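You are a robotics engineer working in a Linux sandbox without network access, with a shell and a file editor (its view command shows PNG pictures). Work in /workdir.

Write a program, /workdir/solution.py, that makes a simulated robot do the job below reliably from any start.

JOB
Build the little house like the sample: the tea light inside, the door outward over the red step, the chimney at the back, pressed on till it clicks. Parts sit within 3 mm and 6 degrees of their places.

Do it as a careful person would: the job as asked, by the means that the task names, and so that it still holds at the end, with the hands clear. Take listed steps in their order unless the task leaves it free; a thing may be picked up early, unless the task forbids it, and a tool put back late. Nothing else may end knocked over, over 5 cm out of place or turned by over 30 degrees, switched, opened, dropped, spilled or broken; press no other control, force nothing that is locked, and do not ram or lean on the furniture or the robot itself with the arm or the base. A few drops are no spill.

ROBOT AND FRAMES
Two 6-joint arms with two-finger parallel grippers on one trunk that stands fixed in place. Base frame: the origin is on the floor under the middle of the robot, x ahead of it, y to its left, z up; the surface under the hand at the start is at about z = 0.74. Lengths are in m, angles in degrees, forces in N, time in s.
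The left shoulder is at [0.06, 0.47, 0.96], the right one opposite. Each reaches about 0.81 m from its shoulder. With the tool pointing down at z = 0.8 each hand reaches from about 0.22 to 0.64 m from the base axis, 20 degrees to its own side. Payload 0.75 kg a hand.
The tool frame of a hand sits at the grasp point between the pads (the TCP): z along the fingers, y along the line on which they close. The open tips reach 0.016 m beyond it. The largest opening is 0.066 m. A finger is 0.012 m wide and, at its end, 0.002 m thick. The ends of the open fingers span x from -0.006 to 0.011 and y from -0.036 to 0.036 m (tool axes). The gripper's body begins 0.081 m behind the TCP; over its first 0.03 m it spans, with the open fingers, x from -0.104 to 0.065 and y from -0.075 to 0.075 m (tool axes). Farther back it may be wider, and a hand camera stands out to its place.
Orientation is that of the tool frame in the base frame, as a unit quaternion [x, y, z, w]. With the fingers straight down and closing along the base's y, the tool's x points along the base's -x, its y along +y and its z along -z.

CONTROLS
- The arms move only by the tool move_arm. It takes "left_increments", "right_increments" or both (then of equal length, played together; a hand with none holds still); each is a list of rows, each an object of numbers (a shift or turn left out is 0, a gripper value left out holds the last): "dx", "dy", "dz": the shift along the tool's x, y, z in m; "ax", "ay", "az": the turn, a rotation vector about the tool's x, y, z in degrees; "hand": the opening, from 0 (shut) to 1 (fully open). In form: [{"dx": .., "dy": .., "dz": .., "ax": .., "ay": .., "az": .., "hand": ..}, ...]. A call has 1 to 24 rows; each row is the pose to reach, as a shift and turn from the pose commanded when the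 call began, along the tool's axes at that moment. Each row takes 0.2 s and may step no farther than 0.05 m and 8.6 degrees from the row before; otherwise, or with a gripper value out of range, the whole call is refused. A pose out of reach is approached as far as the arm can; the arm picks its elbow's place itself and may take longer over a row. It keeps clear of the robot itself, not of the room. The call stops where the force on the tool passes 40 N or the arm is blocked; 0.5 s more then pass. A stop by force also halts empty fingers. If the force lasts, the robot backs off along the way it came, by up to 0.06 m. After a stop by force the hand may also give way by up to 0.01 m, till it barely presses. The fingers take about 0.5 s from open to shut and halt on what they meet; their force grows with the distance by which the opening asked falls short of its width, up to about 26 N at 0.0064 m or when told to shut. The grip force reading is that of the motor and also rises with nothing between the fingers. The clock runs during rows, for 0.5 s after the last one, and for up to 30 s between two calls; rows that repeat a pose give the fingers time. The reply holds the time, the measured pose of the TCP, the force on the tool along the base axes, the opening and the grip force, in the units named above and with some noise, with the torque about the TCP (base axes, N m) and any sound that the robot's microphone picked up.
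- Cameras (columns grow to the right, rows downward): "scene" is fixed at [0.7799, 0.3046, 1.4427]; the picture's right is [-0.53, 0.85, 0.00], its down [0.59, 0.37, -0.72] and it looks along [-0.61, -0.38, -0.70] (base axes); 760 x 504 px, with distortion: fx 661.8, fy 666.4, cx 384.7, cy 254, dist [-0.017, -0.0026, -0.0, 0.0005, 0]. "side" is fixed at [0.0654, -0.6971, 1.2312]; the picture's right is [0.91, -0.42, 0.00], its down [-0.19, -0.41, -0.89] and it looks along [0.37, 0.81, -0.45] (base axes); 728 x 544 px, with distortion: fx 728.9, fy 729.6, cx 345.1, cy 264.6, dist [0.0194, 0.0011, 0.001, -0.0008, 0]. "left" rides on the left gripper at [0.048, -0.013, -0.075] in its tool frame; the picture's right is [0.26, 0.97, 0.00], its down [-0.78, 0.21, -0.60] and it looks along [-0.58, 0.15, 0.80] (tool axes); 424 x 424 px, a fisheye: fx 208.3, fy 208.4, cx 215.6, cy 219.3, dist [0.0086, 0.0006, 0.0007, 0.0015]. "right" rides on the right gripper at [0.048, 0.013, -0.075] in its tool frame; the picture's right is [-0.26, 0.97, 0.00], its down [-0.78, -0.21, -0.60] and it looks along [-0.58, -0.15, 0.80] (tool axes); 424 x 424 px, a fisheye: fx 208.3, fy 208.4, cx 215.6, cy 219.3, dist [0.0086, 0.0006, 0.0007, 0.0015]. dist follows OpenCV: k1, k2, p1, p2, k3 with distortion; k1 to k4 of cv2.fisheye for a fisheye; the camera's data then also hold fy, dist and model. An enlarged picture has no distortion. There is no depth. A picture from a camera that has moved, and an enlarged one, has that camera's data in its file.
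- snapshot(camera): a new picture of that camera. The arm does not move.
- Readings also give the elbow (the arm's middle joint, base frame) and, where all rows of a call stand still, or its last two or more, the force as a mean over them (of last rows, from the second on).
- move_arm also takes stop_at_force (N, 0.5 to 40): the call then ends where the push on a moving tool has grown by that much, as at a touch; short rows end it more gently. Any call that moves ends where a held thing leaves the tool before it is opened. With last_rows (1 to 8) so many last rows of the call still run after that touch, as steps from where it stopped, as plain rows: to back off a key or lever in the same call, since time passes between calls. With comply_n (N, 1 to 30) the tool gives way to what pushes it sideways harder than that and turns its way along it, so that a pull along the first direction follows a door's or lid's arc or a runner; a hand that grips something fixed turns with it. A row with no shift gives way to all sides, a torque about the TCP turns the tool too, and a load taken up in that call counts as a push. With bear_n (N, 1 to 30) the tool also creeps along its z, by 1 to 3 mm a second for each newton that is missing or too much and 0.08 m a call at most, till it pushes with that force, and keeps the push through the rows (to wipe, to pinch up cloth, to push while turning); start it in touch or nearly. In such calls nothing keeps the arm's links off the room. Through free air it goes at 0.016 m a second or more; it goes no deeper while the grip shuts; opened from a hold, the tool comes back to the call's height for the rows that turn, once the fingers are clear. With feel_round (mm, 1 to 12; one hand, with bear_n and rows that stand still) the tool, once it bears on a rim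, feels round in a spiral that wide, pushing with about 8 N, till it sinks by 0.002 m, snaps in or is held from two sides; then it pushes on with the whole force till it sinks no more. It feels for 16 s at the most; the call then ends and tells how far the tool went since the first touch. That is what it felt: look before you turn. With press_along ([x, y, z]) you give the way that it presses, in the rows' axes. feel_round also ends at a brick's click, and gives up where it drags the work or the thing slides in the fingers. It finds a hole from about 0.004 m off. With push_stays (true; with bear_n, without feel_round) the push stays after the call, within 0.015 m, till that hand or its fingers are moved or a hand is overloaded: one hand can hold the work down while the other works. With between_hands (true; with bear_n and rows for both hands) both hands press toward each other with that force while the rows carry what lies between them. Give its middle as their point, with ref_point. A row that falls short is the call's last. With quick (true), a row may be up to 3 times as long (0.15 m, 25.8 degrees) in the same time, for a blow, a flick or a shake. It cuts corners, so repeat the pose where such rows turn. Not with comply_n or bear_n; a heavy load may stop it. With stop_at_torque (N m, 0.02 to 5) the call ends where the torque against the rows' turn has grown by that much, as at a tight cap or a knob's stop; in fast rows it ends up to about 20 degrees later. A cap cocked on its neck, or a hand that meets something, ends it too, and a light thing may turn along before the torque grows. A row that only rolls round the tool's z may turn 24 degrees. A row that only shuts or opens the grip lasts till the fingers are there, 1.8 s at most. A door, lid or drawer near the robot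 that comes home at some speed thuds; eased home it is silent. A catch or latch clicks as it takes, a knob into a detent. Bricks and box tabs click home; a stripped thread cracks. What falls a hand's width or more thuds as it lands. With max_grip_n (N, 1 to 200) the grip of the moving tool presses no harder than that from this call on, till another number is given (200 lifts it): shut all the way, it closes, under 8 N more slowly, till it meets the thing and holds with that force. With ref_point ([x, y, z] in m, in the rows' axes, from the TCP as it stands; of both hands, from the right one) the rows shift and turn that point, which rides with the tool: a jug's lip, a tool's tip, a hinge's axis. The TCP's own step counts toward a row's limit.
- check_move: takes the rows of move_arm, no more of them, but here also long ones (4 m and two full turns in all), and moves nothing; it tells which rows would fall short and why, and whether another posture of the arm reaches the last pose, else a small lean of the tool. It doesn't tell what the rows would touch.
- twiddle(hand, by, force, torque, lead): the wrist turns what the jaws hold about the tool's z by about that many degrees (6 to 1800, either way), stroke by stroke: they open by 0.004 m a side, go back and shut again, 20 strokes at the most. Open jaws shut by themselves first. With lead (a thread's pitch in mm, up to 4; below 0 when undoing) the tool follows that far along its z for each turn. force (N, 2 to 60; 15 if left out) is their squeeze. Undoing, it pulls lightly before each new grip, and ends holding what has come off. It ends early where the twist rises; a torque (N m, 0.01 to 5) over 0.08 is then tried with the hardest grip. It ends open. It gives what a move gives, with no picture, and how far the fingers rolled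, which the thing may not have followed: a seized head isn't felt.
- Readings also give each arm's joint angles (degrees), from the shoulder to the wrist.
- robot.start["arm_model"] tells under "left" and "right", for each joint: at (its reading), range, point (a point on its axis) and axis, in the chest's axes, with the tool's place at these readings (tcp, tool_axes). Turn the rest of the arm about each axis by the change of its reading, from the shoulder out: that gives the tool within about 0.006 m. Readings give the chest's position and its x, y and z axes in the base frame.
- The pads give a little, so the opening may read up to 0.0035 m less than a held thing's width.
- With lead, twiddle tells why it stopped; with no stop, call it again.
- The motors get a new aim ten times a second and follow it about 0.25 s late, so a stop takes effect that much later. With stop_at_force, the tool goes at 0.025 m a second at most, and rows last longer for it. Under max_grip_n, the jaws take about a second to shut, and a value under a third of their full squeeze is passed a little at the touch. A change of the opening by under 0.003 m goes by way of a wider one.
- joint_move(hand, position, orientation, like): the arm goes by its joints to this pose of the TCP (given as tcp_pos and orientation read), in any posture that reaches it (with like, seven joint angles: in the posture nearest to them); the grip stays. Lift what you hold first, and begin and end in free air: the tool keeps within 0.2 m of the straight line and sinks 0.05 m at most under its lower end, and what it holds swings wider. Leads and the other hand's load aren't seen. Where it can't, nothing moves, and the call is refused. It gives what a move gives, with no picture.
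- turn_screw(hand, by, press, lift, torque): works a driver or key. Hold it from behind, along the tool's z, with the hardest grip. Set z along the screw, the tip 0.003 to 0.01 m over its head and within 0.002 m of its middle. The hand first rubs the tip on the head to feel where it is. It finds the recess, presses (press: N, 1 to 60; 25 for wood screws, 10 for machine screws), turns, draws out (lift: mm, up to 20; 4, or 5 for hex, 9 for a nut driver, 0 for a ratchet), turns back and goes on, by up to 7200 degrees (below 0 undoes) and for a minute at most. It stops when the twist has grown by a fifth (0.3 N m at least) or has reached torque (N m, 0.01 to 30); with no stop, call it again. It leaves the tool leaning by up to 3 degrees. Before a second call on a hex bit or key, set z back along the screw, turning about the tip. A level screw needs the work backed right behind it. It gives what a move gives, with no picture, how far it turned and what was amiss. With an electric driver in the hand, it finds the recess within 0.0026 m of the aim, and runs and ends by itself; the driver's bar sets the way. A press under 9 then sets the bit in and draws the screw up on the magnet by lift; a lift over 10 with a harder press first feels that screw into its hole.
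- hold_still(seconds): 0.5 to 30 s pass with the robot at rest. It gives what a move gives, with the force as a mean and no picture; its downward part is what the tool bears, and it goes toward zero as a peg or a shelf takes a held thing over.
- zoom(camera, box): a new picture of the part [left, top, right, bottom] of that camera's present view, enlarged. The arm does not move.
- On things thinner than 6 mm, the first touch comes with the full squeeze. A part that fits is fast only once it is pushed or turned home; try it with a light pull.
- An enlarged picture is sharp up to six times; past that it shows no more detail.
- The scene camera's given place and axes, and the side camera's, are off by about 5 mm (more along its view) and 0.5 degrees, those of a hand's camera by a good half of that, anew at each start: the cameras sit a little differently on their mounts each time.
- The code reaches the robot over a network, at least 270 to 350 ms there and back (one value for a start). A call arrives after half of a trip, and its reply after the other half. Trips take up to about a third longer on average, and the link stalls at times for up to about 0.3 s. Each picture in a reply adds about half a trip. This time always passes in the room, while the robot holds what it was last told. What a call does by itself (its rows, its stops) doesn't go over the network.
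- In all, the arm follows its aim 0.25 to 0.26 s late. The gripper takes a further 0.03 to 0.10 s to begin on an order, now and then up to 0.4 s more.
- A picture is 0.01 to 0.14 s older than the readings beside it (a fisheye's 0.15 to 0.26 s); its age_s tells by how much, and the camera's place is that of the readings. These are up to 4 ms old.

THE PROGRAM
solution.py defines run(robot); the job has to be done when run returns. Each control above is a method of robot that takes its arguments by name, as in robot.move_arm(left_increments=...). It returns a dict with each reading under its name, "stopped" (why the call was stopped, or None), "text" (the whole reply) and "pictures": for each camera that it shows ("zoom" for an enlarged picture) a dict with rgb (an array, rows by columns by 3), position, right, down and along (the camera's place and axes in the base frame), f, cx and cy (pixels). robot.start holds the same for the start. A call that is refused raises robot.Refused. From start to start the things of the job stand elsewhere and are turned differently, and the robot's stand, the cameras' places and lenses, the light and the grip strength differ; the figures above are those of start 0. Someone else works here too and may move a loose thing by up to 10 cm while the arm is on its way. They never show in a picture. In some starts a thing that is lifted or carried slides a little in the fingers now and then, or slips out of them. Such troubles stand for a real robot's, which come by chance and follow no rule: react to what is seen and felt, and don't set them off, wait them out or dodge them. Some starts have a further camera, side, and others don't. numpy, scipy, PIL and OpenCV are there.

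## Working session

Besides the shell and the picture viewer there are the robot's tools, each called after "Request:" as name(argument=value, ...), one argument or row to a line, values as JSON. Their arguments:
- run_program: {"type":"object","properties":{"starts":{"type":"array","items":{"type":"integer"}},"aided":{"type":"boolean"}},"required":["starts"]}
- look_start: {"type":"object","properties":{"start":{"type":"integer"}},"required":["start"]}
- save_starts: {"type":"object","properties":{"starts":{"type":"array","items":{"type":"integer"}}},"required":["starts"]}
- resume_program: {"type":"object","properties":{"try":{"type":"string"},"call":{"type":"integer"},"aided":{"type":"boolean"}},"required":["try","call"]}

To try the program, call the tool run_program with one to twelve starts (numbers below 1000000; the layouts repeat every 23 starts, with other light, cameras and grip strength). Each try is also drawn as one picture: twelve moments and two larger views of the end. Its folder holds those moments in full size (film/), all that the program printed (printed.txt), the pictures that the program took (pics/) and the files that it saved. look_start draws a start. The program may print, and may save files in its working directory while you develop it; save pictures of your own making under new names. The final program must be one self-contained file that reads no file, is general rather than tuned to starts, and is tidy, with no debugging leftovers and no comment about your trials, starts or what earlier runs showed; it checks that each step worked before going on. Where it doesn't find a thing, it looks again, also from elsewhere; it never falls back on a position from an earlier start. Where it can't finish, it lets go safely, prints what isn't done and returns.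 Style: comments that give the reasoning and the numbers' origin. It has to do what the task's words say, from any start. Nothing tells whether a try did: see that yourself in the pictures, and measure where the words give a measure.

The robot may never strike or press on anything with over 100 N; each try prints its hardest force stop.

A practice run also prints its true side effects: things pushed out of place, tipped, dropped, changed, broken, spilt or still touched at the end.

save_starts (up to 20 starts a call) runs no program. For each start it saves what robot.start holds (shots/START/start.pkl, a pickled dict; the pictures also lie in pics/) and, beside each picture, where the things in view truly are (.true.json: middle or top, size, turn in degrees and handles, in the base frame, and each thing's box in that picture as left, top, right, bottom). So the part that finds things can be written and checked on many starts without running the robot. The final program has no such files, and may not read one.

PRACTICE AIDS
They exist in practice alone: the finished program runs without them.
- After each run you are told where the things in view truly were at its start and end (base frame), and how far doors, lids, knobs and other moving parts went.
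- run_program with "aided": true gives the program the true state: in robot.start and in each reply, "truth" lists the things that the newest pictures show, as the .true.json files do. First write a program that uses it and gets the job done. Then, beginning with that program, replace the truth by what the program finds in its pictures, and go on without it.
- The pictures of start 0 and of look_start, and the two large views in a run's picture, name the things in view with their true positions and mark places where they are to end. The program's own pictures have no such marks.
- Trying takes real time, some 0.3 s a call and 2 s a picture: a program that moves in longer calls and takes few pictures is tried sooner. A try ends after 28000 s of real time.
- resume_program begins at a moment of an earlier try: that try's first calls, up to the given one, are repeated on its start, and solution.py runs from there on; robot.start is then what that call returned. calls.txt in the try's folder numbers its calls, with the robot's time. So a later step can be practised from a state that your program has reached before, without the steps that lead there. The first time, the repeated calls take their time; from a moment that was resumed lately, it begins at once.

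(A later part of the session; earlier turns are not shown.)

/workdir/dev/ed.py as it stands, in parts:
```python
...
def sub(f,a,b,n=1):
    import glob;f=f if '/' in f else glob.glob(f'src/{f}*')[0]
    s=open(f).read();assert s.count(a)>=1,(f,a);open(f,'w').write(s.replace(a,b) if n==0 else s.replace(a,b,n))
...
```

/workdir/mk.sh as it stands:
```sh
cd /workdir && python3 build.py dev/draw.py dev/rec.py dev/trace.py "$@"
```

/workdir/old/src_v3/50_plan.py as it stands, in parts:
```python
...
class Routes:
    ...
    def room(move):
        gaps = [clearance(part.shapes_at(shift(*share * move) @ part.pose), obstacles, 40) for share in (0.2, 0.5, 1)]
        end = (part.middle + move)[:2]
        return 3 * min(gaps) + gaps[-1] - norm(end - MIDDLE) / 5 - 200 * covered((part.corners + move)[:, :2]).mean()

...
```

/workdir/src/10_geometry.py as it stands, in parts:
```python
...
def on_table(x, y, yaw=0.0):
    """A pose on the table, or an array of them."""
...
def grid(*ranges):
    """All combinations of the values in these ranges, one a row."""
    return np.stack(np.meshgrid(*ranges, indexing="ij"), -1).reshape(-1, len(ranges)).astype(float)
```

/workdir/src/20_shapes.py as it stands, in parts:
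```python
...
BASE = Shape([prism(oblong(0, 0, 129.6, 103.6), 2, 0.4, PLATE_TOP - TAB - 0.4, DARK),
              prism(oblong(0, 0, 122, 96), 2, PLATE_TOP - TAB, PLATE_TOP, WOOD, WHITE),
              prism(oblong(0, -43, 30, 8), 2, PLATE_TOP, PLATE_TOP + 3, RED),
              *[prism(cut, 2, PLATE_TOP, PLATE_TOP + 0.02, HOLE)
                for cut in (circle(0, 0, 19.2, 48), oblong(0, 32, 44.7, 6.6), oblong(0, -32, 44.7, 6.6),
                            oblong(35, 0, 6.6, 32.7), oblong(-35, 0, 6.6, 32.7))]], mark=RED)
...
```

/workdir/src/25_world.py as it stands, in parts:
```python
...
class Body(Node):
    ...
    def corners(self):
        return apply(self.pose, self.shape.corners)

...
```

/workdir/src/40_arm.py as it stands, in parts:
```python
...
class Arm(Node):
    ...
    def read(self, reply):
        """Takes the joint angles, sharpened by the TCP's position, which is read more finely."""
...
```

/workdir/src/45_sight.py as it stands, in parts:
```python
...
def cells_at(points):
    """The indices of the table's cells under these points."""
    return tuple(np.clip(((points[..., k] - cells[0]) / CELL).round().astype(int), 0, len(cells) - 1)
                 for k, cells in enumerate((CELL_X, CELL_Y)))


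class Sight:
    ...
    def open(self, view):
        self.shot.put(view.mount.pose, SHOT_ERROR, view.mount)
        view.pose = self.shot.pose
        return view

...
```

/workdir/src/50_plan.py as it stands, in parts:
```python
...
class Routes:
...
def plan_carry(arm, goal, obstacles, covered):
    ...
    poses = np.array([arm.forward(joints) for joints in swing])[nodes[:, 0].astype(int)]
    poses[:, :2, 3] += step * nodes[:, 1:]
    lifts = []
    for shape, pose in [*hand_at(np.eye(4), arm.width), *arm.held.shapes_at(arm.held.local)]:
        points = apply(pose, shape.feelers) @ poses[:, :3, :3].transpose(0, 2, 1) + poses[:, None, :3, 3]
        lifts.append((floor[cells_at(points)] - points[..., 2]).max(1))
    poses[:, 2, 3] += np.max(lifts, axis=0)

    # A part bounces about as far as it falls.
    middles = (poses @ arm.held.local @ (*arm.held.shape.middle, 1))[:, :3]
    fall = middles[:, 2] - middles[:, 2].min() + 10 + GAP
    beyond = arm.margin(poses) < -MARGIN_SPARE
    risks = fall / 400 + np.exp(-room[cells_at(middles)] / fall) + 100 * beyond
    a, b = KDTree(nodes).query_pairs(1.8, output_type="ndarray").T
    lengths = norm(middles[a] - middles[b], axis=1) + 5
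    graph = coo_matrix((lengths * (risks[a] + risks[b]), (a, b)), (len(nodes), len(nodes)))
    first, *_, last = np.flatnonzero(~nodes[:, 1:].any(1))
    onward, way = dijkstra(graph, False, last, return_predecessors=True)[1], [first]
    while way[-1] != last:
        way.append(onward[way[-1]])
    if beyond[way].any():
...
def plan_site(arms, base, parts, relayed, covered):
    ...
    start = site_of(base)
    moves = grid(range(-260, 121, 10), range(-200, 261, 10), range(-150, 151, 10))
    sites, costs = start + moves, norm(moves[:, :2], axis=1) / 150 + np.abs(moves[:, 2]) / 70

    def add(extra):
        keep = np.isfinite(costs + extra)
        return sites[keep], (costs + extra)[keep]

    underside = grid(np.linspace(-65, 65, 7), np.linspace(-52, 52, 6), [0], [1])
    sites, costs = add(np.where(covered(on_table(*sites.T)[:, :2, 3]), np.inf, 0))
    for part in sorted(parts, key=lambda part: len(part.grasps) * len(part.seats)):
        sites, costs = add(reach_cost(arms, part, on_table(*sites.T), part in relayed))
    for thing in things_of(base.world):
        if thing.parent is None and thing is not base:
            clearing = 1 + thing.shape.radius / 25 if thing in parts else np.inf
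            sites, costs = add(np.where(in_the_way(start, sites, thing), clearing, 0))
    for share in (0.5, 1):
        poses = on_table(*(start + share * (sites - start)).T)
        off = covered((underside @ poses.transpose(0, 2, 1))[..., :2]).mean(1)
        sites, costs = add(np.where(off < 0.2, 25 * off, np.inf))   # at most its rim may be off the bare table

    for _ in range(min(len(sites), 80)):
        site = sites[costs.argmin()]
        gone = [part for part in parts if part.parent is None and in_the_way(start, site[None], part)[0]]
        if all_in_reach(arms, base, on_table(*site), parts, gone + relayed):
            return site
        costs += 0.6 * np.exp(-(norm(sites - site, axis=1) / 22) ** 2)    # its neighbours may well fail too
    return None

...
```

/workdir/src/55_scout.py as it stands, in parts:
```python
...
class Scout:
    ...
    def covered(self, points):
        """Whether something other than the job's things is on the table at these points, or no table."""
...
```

```bash
cd /workdir && cat src/40_arm*; cat dev/b6.py
```

```text
# ----------------------------------------------------------------------------------------------
# The arms.
# ----------------------------------------------------------------------------------------------

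DOWN = turn("y", 180)                           # fingers down, closing along y
UPPER_ARM, UPPER_ARM_BEND = 305.85, 11.227      # link sizes, from the robot's arm model
FOREARM, HAND = 300.0, 199.8
OPENING = 66.0
PADS_GIVE = 3.5         # the opening reads up to this much less than a held thing's width
FULL_GRIP = 200.0       # this number lifts the limit on the grip's force
# Friction holds each joint until its aim leads by about this much (measured by slow sweeps).
FRICTION = np.array([0.24, 0.65, 0.48, 0.13, 0.10, 0.40])
SHAKE = FRICTION * (2.6, -2.8, 2.7, 3.3, 3.3, 2.2)     # the motors' lag passes on about a third of it
STIFFNESS = np.array([1.0, 3.8, 3.8, 1.3, 0.65, 0.25])  # N m a degree, from pressing on the work
LONGEST_SPAN = 598.0    # from shoulder to wrist, with the elbow still bent by 18 degrees
MARGIN_SPARE = 11.0     # plans keep this many degrees more off the joints' limits than moves must
# What fixed offsets of the joints leave unexplained of the hand's true pose; it goes with posture.
POSTURE_ERROR = np.array([0.8, 0.8, 0.8, 0.35, 0.35, 0.35])


class Joints(Node):
    """An arm's chain of joints. Here `local` and the error are the offsets of their readings."""

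    def __init__(self, world, side):
        super().__init__(world, local=np.zeros(6), spread=(1.0, 1.0, 1.0, 2.2, 2.2, 2.2))
        self.sign = -1 if side == "left" else 1
        self.shoulder = np.array([60.0, -470.0 * self.sign, 960.0])
        self.readings = np.zeros(6)

    def elbow(self, joints):
        """The forearm's frame: at the elbow, with z towards the wrist."""
        return (shift(*self.shoulder) @ turn("z", self.sign * joints[0]) @ turn("y", joints[1] + UPPER_ARM_BEND)
                @ shift(z=UPPER_ARM) @ turn("y", joints[2] - UPPER_ARM_BEND))

    def forward(self, joints):
        return (self.elbow(joints) @ shift(z=FOREARM) @ turn("z", self.sign * joints[3]) @ turn("y", joints[4])
                @ turn("z", self.sign * joints[5]) @ shift(z=HAND))

    def inverse(self, pose):
        """Joint angles (elbow up) for a pose or an array of poses; a straight arm if too far."""
        wrist = pose[..., :3, 3] - HAND * pose[..., :3, 2] - self.shoulder
        x, y, z = np.moveaxis(wrist, -1, 0)
        span = np.clip(norm(wrist, axis=-1), 50, UPPER_ARM + FOREARM - 0.01)
        waist = np.arctan2(y, x)
        upper = np.arctan2(np.hypot(x, y), z) - np.arccos(
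            (UPPER_ARM ** 2 + span ** 2 - FOREARM ** 2) / (2 * UPPER_ARM * span))
        bend = np.arccos((span ** 2 - UPPER_ARM ** 2 - FOREARM ** 2) / (2 * UPPER_ARM * FOREARM))
        cw, sw, cf, sf = np.cos(waist), np.sin(waist), np.cos(upper + bend), np.sin(upper + bend)
        forearm = np.array([[cw * cf, sw * cf, -sf], [-sw, cw, 0 * cw], [cw * sf, sw * sf, cf]])
        m = np.moveaxis(forearm, (0, 1), (-2, -1)) @ pose[..., :3, :3]
        angles = np.stack([self.sign * waist, upper, bend, self.sign * np.arctan2(m[..., 1, 2], m[..., 0, 2]),
                           np.arccos(np.clip(m[..., 2, 2], -1, 1)),
                           self.sign * np.arctan2(m[..., 2, 1], -m[..., 2, 0])], -1)
        return np.degrees(angles) + (0, -UPPER_ARM_BEND, UPPER_ARM_BEND, 0, 0, 0)

    def jacobian(self, joints):
        """The tool's motion in its own frame for one degree of each joint."""
        back = inv(self.forward(joints))
        return np.transpose([to_six(back @ self.forward(joints + 0.01 * e)) for e in np.eye(6)]) / 0.01

    @property
    def pose(self):
        return self.forward(self.readings + self.local)

    def own_rates(self):
        return self.jacobian(self.readings + self.local)

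    def nudge(self, error):
        self.local = self.local + error


class Trouble(Exception):
    """A step did not work out as planned. The job is given up if that recurs more often than `patience`."""
    patience = 3


class Missing(Trouble):
    """A thing was not found, although it was sought all round."""
    patience = 1


class Link:
    """The calls to the robot. Sounds are collected, whichever reply tells of them."""

    def __init__(self, robot):
        self.robot, self.start, self.heard = robot, robot.start, ""

    def call(self, control, **arguments):
        try:
            reply = getattr(self.robot, control)(**arguments)
        except self.robot.Refused as refusal:
            raise Trouble(f"{control} was refused: {refusal}") from refusal
        self.heard += str(reply.get("heard") or "")
        return reply


class Arm(Node):
    """One arm. Poses are true poses of the tool; joint angles are as the motors read them."""

    def __init__(self, link, world, side):
        self.link, self.side, self.joints = link, side, Joints(world, side)
        super().__init__(world, self.joints, spread=POSTURE_ERROR)
        self.fingers = [Body(world, "finger", shape, self) for shape in FINGERS]
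        self.palm, self.forearm = Body(world, "hand", PALM, self), Body(world, "forearm", LIMB, self)
        self.held, self.grasp, self.pinching = None, None, False
        self.read(link.start)
        self.start_afresh()
        mount = inv(self.pose) @ View(link.start["pictures"][side]).stated_pose
        self.eye = Node(world, self, mount, (2.2, 2.2, 4.0, 0.3, 0.3, 0.3))

    def start_afresh(self):
        """Rows count from the commanded pose, which no reply tells: `aim` is the estimate of it."""
        self.goal = self.joints.readings
        self.aim, self.aim_is_rough = self.joints.forward(self.goal - self.sag(self.goal)), True
        self.lead = np.zeros(6)     # how far the joints' aims run ahead of their goals

    def forward(self, joints):
        return self.joints.forward(joints + self.joints.local) @ self.local

    def inverse(self, pose):
        return self.joints.inverse(pose @ inv(self.local)) - self.joints.local

    @property
    def goal_pose(self):
        return self.forward(self.goal)

    def margin(self, pose):
        """Degrees left to the nearest joint limit, straight elbow or straight wrist."""
        joints = self.inverse(pose)
        low, high = (-60, -60, 36, -165, 15, -168), (110, 75, 150, 165, 120, 168)
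        return np.minimum(joints - low, high - joints).min(-1)

    @staticmethod
    def sag(joints):
        """How far gravity bends shoulder and elbow beyond their aims (fitted to readings)."""
        upper, fore = np.sin(np.radians([joints[1] + UPPER_ARM_BEND, joints[1] + joints[2]]))
        return np.array([0, 0.71 * upper + 0.33 * fore, 0.77 * fore, 0, 0, 0])

    def read(self, reply):
        """Takes the joint angles, sharpened by the TCP's position, which is read more finely."""
        joints = np.delete(reply[self.side + "_joint angles"], 2)
        pose = self.joints.forward(joints)
        rates = self.joints.jacobian(joints)[:3]
        missing = apply(inv(pose), np.array(reply[self.side + "_tcp_pos"]) * 1000)
        joints = joints + rates.T @ np.linalg.solve(rates @ rates.T + 6 * np.eye(3), missing)
        keep = np.exp(-norm(joints - self.joints.readings) / 60)
        self.local = from_six(keep * to_six(self.local))
        self.loosen(POSTURE_ERROR * np.sqrt(1 - keep ** 2), keep=keep)
        self.joints.readings = joints
        self.width = reply[self.side + "_grip_width"] * 1000
        for finger, side in zip(self.fingers, (-1, 1)):
            finger.local = shift(y=side * self.width / 2)
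        self.forearm.local = inv(pose) @ self.joints.elbow(joints)

    def send(self, aims, width=None, **options):
        """Plays joint aims, each in one row if the limits on a row's step allow."""
        poses = [self.aim]
        for joints in aims:
            poses += stages(poses[-1], self.joints.forward(joints - self.sag(joints)), 46, 8.2)
        for first in range(1, len(poses), 24):
            batch = poses[first:first + 24]
            steps = [to_six(inv(self.aim) @ pose) / (1e3, 1e3, 1e3, 1, 1, 1) for pose in batch]
            rows = [dict(zip(("dx", "dy", "dz", "ax", "ay", "az"), step.tolist())) for step in steps]
            if width is not None:
                rows[0]["hand"] = float(np.clip(width / OPENING, 0, 1))
            reply = self.link.call("move_arm", **{self.side + "_increments": rows}, **options)
            self.read(reply)
            self.aim = batch[-1]
            stopped = reply["stopped"] or "fell short" * ("out of reach" in reply["text"])
            if stopped:
                self.start_afresh()
            if self.held and (self.width < min(self.grasp.width - PADS_GIVE, 0.7 * self.grasp.width)
                              or "left the tool" in stopped):
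                lost, self.held = self.held, None
                lost.lose()
                lost.upset = True
                raise Trouble(f"the {lost.name} slipped out of the fingers")
            if stopped:
                raise Trouble(f"the {self.side} arm {stopped}")

    def follow(self, goals):
        """Goes through joint goals, each joint's aim leading by its friction in the way it turns."""
        aims = []
        for goal in goals:
            self.lead = np.clip(self.lead + 6 * (goal - self.goal), -FRICTION, FRICTION)
            self.goal = goal
            aims.append(goal + self.lead)
        self.send(aims)

    def overreach(self, pose):
        """How far, and which way, the wrist would be beyond the arm's reach at this pose."""
        out = apply(pose, (0, 0, -HAND)) - self.joints.shoulder
        return unit(out) * max(norm(out) - LONGEST_SPAN, 0)

    def within_reach(self, pose):
        """The pose, unless it is too far. Then the hand leans by up to 3 degrees about the foot of
        what it holds, which the slots' play allows, and for the rest it comes nearer."""
        foot = apply(pose, self.held.local[:3, 3] if self.held else TIP)
        lever = apply(pose, (0, 0, -HAND)) - foot
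        lean = np.clip(np.degrees(np.cross(self.overreach(pose), lever) / (lever @ lever)), -3, 3)
        pose = from_six(np.r_[foot, lean]) @ shift(*-foot) @ pose
        return shift(*-self.overreach(pose)) @ pose

    def line(self, start, end, step):
        """Joint goals along a straight line, at most `step` mm and 6 degrees apart."""
        return [self.inverse(self.within_reach(pose)) for pose in stages(start, end, step, 6)]

    def swing(self, start, end, step):
        """Joint goals from one set of angles to another, at most `step` mm and 7 degrees apart."""
        poses = [self.forward(q) for q in np.linspace(start, end, 9)]
        sixes = np.array([to_six(inv(a) @ b) for a, b in zip(poses, poses[1:])])
        count = int(8 * max(norm(sixes[:, :3], axis=1).max() / step, norm(sixes[:, 3:], axis=1).max() / 7)) + 1
        return list(np.linspace(start, end, count + 1)[1:])

    def move(self, pose, step=15.0):
        goals = self.line(self.goal_pose, pose, step)
        self.follow(goals + goals[-1:])

    def glide(self, pose, step=1.5, push=0.0):
        """A slow move with shaking aims. The shake hardly moves the joints, but it frees them from
        friction, and as it fades they come to rest close to their goals.

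        At the end the fingertips push straight down with `push` N. Just aiming lower would also
        shove the work sideways, as the joints are not equally soft."""
        goals = self.line(self.goal_pose, pose, step)
        self.goal = goals[-1]
        levers = np.degrees(pose[2, :3] @ self.joints.jacobian(self.goal)[:3]) / 1000
        self.lead = -push * levers / STIFFNESS
        if push:
            goals += list(np.linspace(self.goal, self.goal + self.lead, 6)[1:])
        sizes = [1.0] * len(goals) + [*np.linspace(1, 0.35, 11), 0.0]
        goals += goals[-1:] * 12
        self.send([goal + SHAKE * (-1) ** i * size for i, (goal, size) in enumerate(zip(goals, sizes))])

    def settle(self, pose, gain):
        """Glides to a pose in free air. Where the hand comes to rest tells how far off `aim` is."""
        self.glide(pose, 4.0)
        miss = inv(self.joints.forward(self.goal)) @ self.joints.forward(self.joints.readings)
        self.aim = self.aim @ from_six(gain * to_six(miss))

    def find_aim(self):
        if self.aim_is_rough:
            for gain in (1.0, 0.5):
                self.settle(self.goal_pose, gain)
            self.aim_is_rough = False

    def steer(self, pose, tolerance, point=TIP, tries=4):
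        """Comes to rest in free air with a point of the tool's frame on its goal."""
        if norm(self.overreach(pose)) > 14 or self.margin(self.within_reach(pose)) < -MARGIN_SPARE:
            raise Trouble(f"the {self.side} arm does not reach there")
        if norm((pose - self.goal_pose)[:3, 3]) > 8:
            self.move(pose, 8.0)
        for gain in (0.5, 0.35, 0.3, 0.25)[:tries]:
            self.settle(pose, gain)
            if norm((apply(self.pose, point) - apply(pose, point)) * (1, 1, 0.4)) < tolerance:
                return

    def grip(self, width, force=FULL_GRIP):
        self.pinching = not width
        self.send([self.goal + self.lead] * (2 if width else 5), width, max_grip_n=force)

    def relax(self):
        """Takes the aims back to where the joints are, so that nothing springs on letting go."""
        self.glide(self.pose, 5.0)


# draws the carries of the offline planner
__name__='x';exec(open('/workdir/dev/b4.py').read());ims=[]
for n in map(int,sys.argv[1:]):
    B=scene(n);im=np.repeat((~B.covered(grid(CELL_X,CELL_Y)).reshape(len(CELL_X),-1,1)*200+40).astype('u1'),3,2);im=cv2.resize(im,None,fx=5,fy=5,interpolation=0)
    P=lambda p:(np.asarray(p)[...,1::-1]+(502,-148)).astype(np.int32)
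    for t in things_of(B.world): cv2.polylines(im,[cv2.convexHull(P(t.corners))],1,(150,150,150),1)
    d0=B.deliver;out=[]
    def deliver(a,pl):
        p=a.held;a.goal=a.joints.readings=a.inverse(shift(z=20)@p.pose@a.grasp.pose);p.put(shift(z=20)@p.pose,EXACT,a)
        ow=28*unit((pl.pose-B.base.pose)[:3,3]*(1,1,0))*(p in B.gables);goal=shift(*ow)@Descent(a,pl).over(pl.depth+20);ob=obstacles_of(B.world,p);t0=time.time()
        way=plan_carry(a,goal,ob,B.covered);dt=time.time()-t0;old=plan_way(a,goal,ob,a.width)
        low=lambda w:np.array([apply(a.forward(q)@p.local,p.shape.corners)[:,2].min()-740 for q in w])
        if way:
            M=np.array([apply(a.forward(q)@p.local,p.shape.middle) for q in way]);h=low(way)
            for u,v,z in zip(M,M[1:],h): cv2.line(im,P(u).tolist(),P(v).tolist(),(int(min(255,max(0,z-30)*3)),int(max(0,200-z*2)),0),2)
            out.append('%s n%d/%d h%.0f,%.0f/%.0f,%.0f gap%.0f'%(p.name[:3],len(way),len(old),h.mean(),h.max(),low(old).mean(),low(old).max(),min(clearance(arm_at(a,a.forward(q),a.width),ob,30) for q in way[3:-3] or way)))
        else: out.append(p.name+' NONE')
        d0(a,pl)
    B.deliver=deliver;B.build();print(n,*out)
    cv2.polylines(im,[cv2.convexHull(P(B.base.corners))],1,(0,0,255),1);ims.append(im[:520,50:830])
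sheet(ims,3,520)
```

```bash
cd /workdir && cat dev/ed.py && cat > /tmp/e1.py <<'EOF'
exec(open('/workdir/dev/ed.py').read())
sub('50','''    # A part bounces about as far as it falls.
''','''    # A part bounces about as far as it falls, and then topples.
''')
sub('50','''np.exp(-room[cells_at(middles)] / fall) + 100 * beyond''','''np.exp(-room[cells_at(middles)] / (fall + arm.held.shape.radius / 3)) + 100 * beyond''')
sub('50','''    for share in (0.5, 1):
        poses = on_table(*(start + share * (sites - start)).T)
        off = covered((underside @ poses.transpose(0, 2, 1))[..., :2]).mean(1)
        sites, costs = add(np.where(off < 0.2, 25 * off, np.inf))   # at most its rim may be off the bare table
''','''    for share in (0.5, 1):      # at most its rim may be off the bare table
        off = share_covered(start + share * (sites - start), 1)
        sites, costs = add(np.where(off < 0.2, 25 * off, np.inf))
    sites, costs = add(5 * share_covered(sites, 2))     # there should be room for what falls beside it
''')
sub('50','''    underside = grid(np.linspace(-65, 65, 7), np.linspace(-52, 52, 6), [0], [1])
''','''    def share_covered(sites, scale):
        underside = grid(*[scale * np.linspace(-half, half, 7) for half in BASE.corners.max(0)[:2]], [0], [1])
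        return covered((underside @ on_table(*sites.T).transpose(0, 2, 1))[..., :2]).mean(1)

''')
EOF
python3 /tmp/e1.py && sh mk.sh && grep -n "^BASE" -A3 src/20_shapes.py | head -20 && time python3 dev/b6.py 20 1 2 3 5 7 2>&1 | cut -c1-420
```

```text
import os;os.chdir('/workdir')
def sub(f,a,b,n=1):
    import glob;f=f if '/' in f else glob.glob(f'src/{f}*')[0]
    s=open(f).read();assert s.count(a)>=1,(f,a);open(f,'w').write(s.replace(a,b) if n==0 else s.replace(a,b,n))
def cut(f,a,b,new):
    import glob;f=f if '/' in f else glob.glob(f'src/{f}*')[0]
    s=open(f).read();i=s.index(a);j=s.index(b,i+1) if b else len(s);open(f,'w').write(s[:i]+new+s[j:])
128:BASE = Shape([prism(oblong(0, 0, 129.6, 103.6), 2, 0.4, PLATE_TOP - TAB - 0.4, DARK),
129-              prism(oblong(0, 0, 122, 96), 2, PLATE_TOP - TAB, PLATE_TOP, WOOD, WHITE),
130-              prism(oblong(0, -43, 30, 8), 2, PLATE_TOP, PLATE_TOP + 3, RED),
131-              *[prism(cut, 2, PLATE_TOP, PLATE_TOP + 0.02, HOLE)
20 tea n14/14 h43,51/55,61 gap14 sid n27/23 h49,79/74,88 gap14 sid n43/41 h46,83/123,168 gap13 doo n33/26 h38,49/94,119 gap15 win n20/14 h38,46/48,51 gap16 roo n55/39 h64,142/136,160 gap12 chi n47/20 h84,174/140,183 gap11
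1 tea n15/14 h42,51/55,60 gap17 chi n12/13 h30,34/48,61 gap16 sid n29/20 h46,77/81,98 gap14 sid n28/27 h47,81/112,152 gap14 doo n23/27 h40,47/102,128 gap14 win n22/19 h37,46/46,48 gap12 roo n27/26 h73,117/127,162 gap13 chi n59/37 h66,174/160,186 gap12
2 tea n20/16 h40,48/56,61 gap15 roo n12/12 h30,32/35,40 gap30 chi n13/12 h30,32/35,41 gap25 sid n27/28 h55,78/86,108 gap11 sid n33/35 h47,80/127,168 gap14 doo n28/23 h67,107/89,110 gap18 win n14/13 h40,46/47,48 gap20 roo n36/28 h80,146/131,168 gap13 chi n40/22 h82,175/145,186 gap14
3 tea n30/26 h42,48/77,90 gap15 sid n36/24 h51,79/76,88 gap15 sid n37/31 h45,79/118,148 gap14 doo n32/25 h64,106/93,119 gap16 win n17/13 h39,46/48,51 gap16 roo n32/33 h74,114/133,161 gap14 chi n25/20 h97,175/140,183 gap14
5 tea n17/14 h41,48/56,62 gap16 sid n29/22 h55,79/76,88 gap14 sid n41/29 h48,79/116,149 gap15 doo n26/25 h39,47/94,120 gap16 win n15/13 h40,46/48,51 gap20 roo n37/31 h60,117/132,162 gap13 chi n51/34 h85,173/163,200 gap9
7 tea n16/13 h41,51/55,60 gap15 sid n26/21 h54,78/79,97 gap13 sid n27/26 h50,80/114,156 gap15 doo n28/25 h41,51/91,110 gap15 win n27/20 h36,46/52,57 gap14 roo n35/30 h79,138/132,163 gap14 chi n24/23 h142,175/150,200 gap12
real	0m47.753s
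user	0m37.562s
sys	0m12.270s
```

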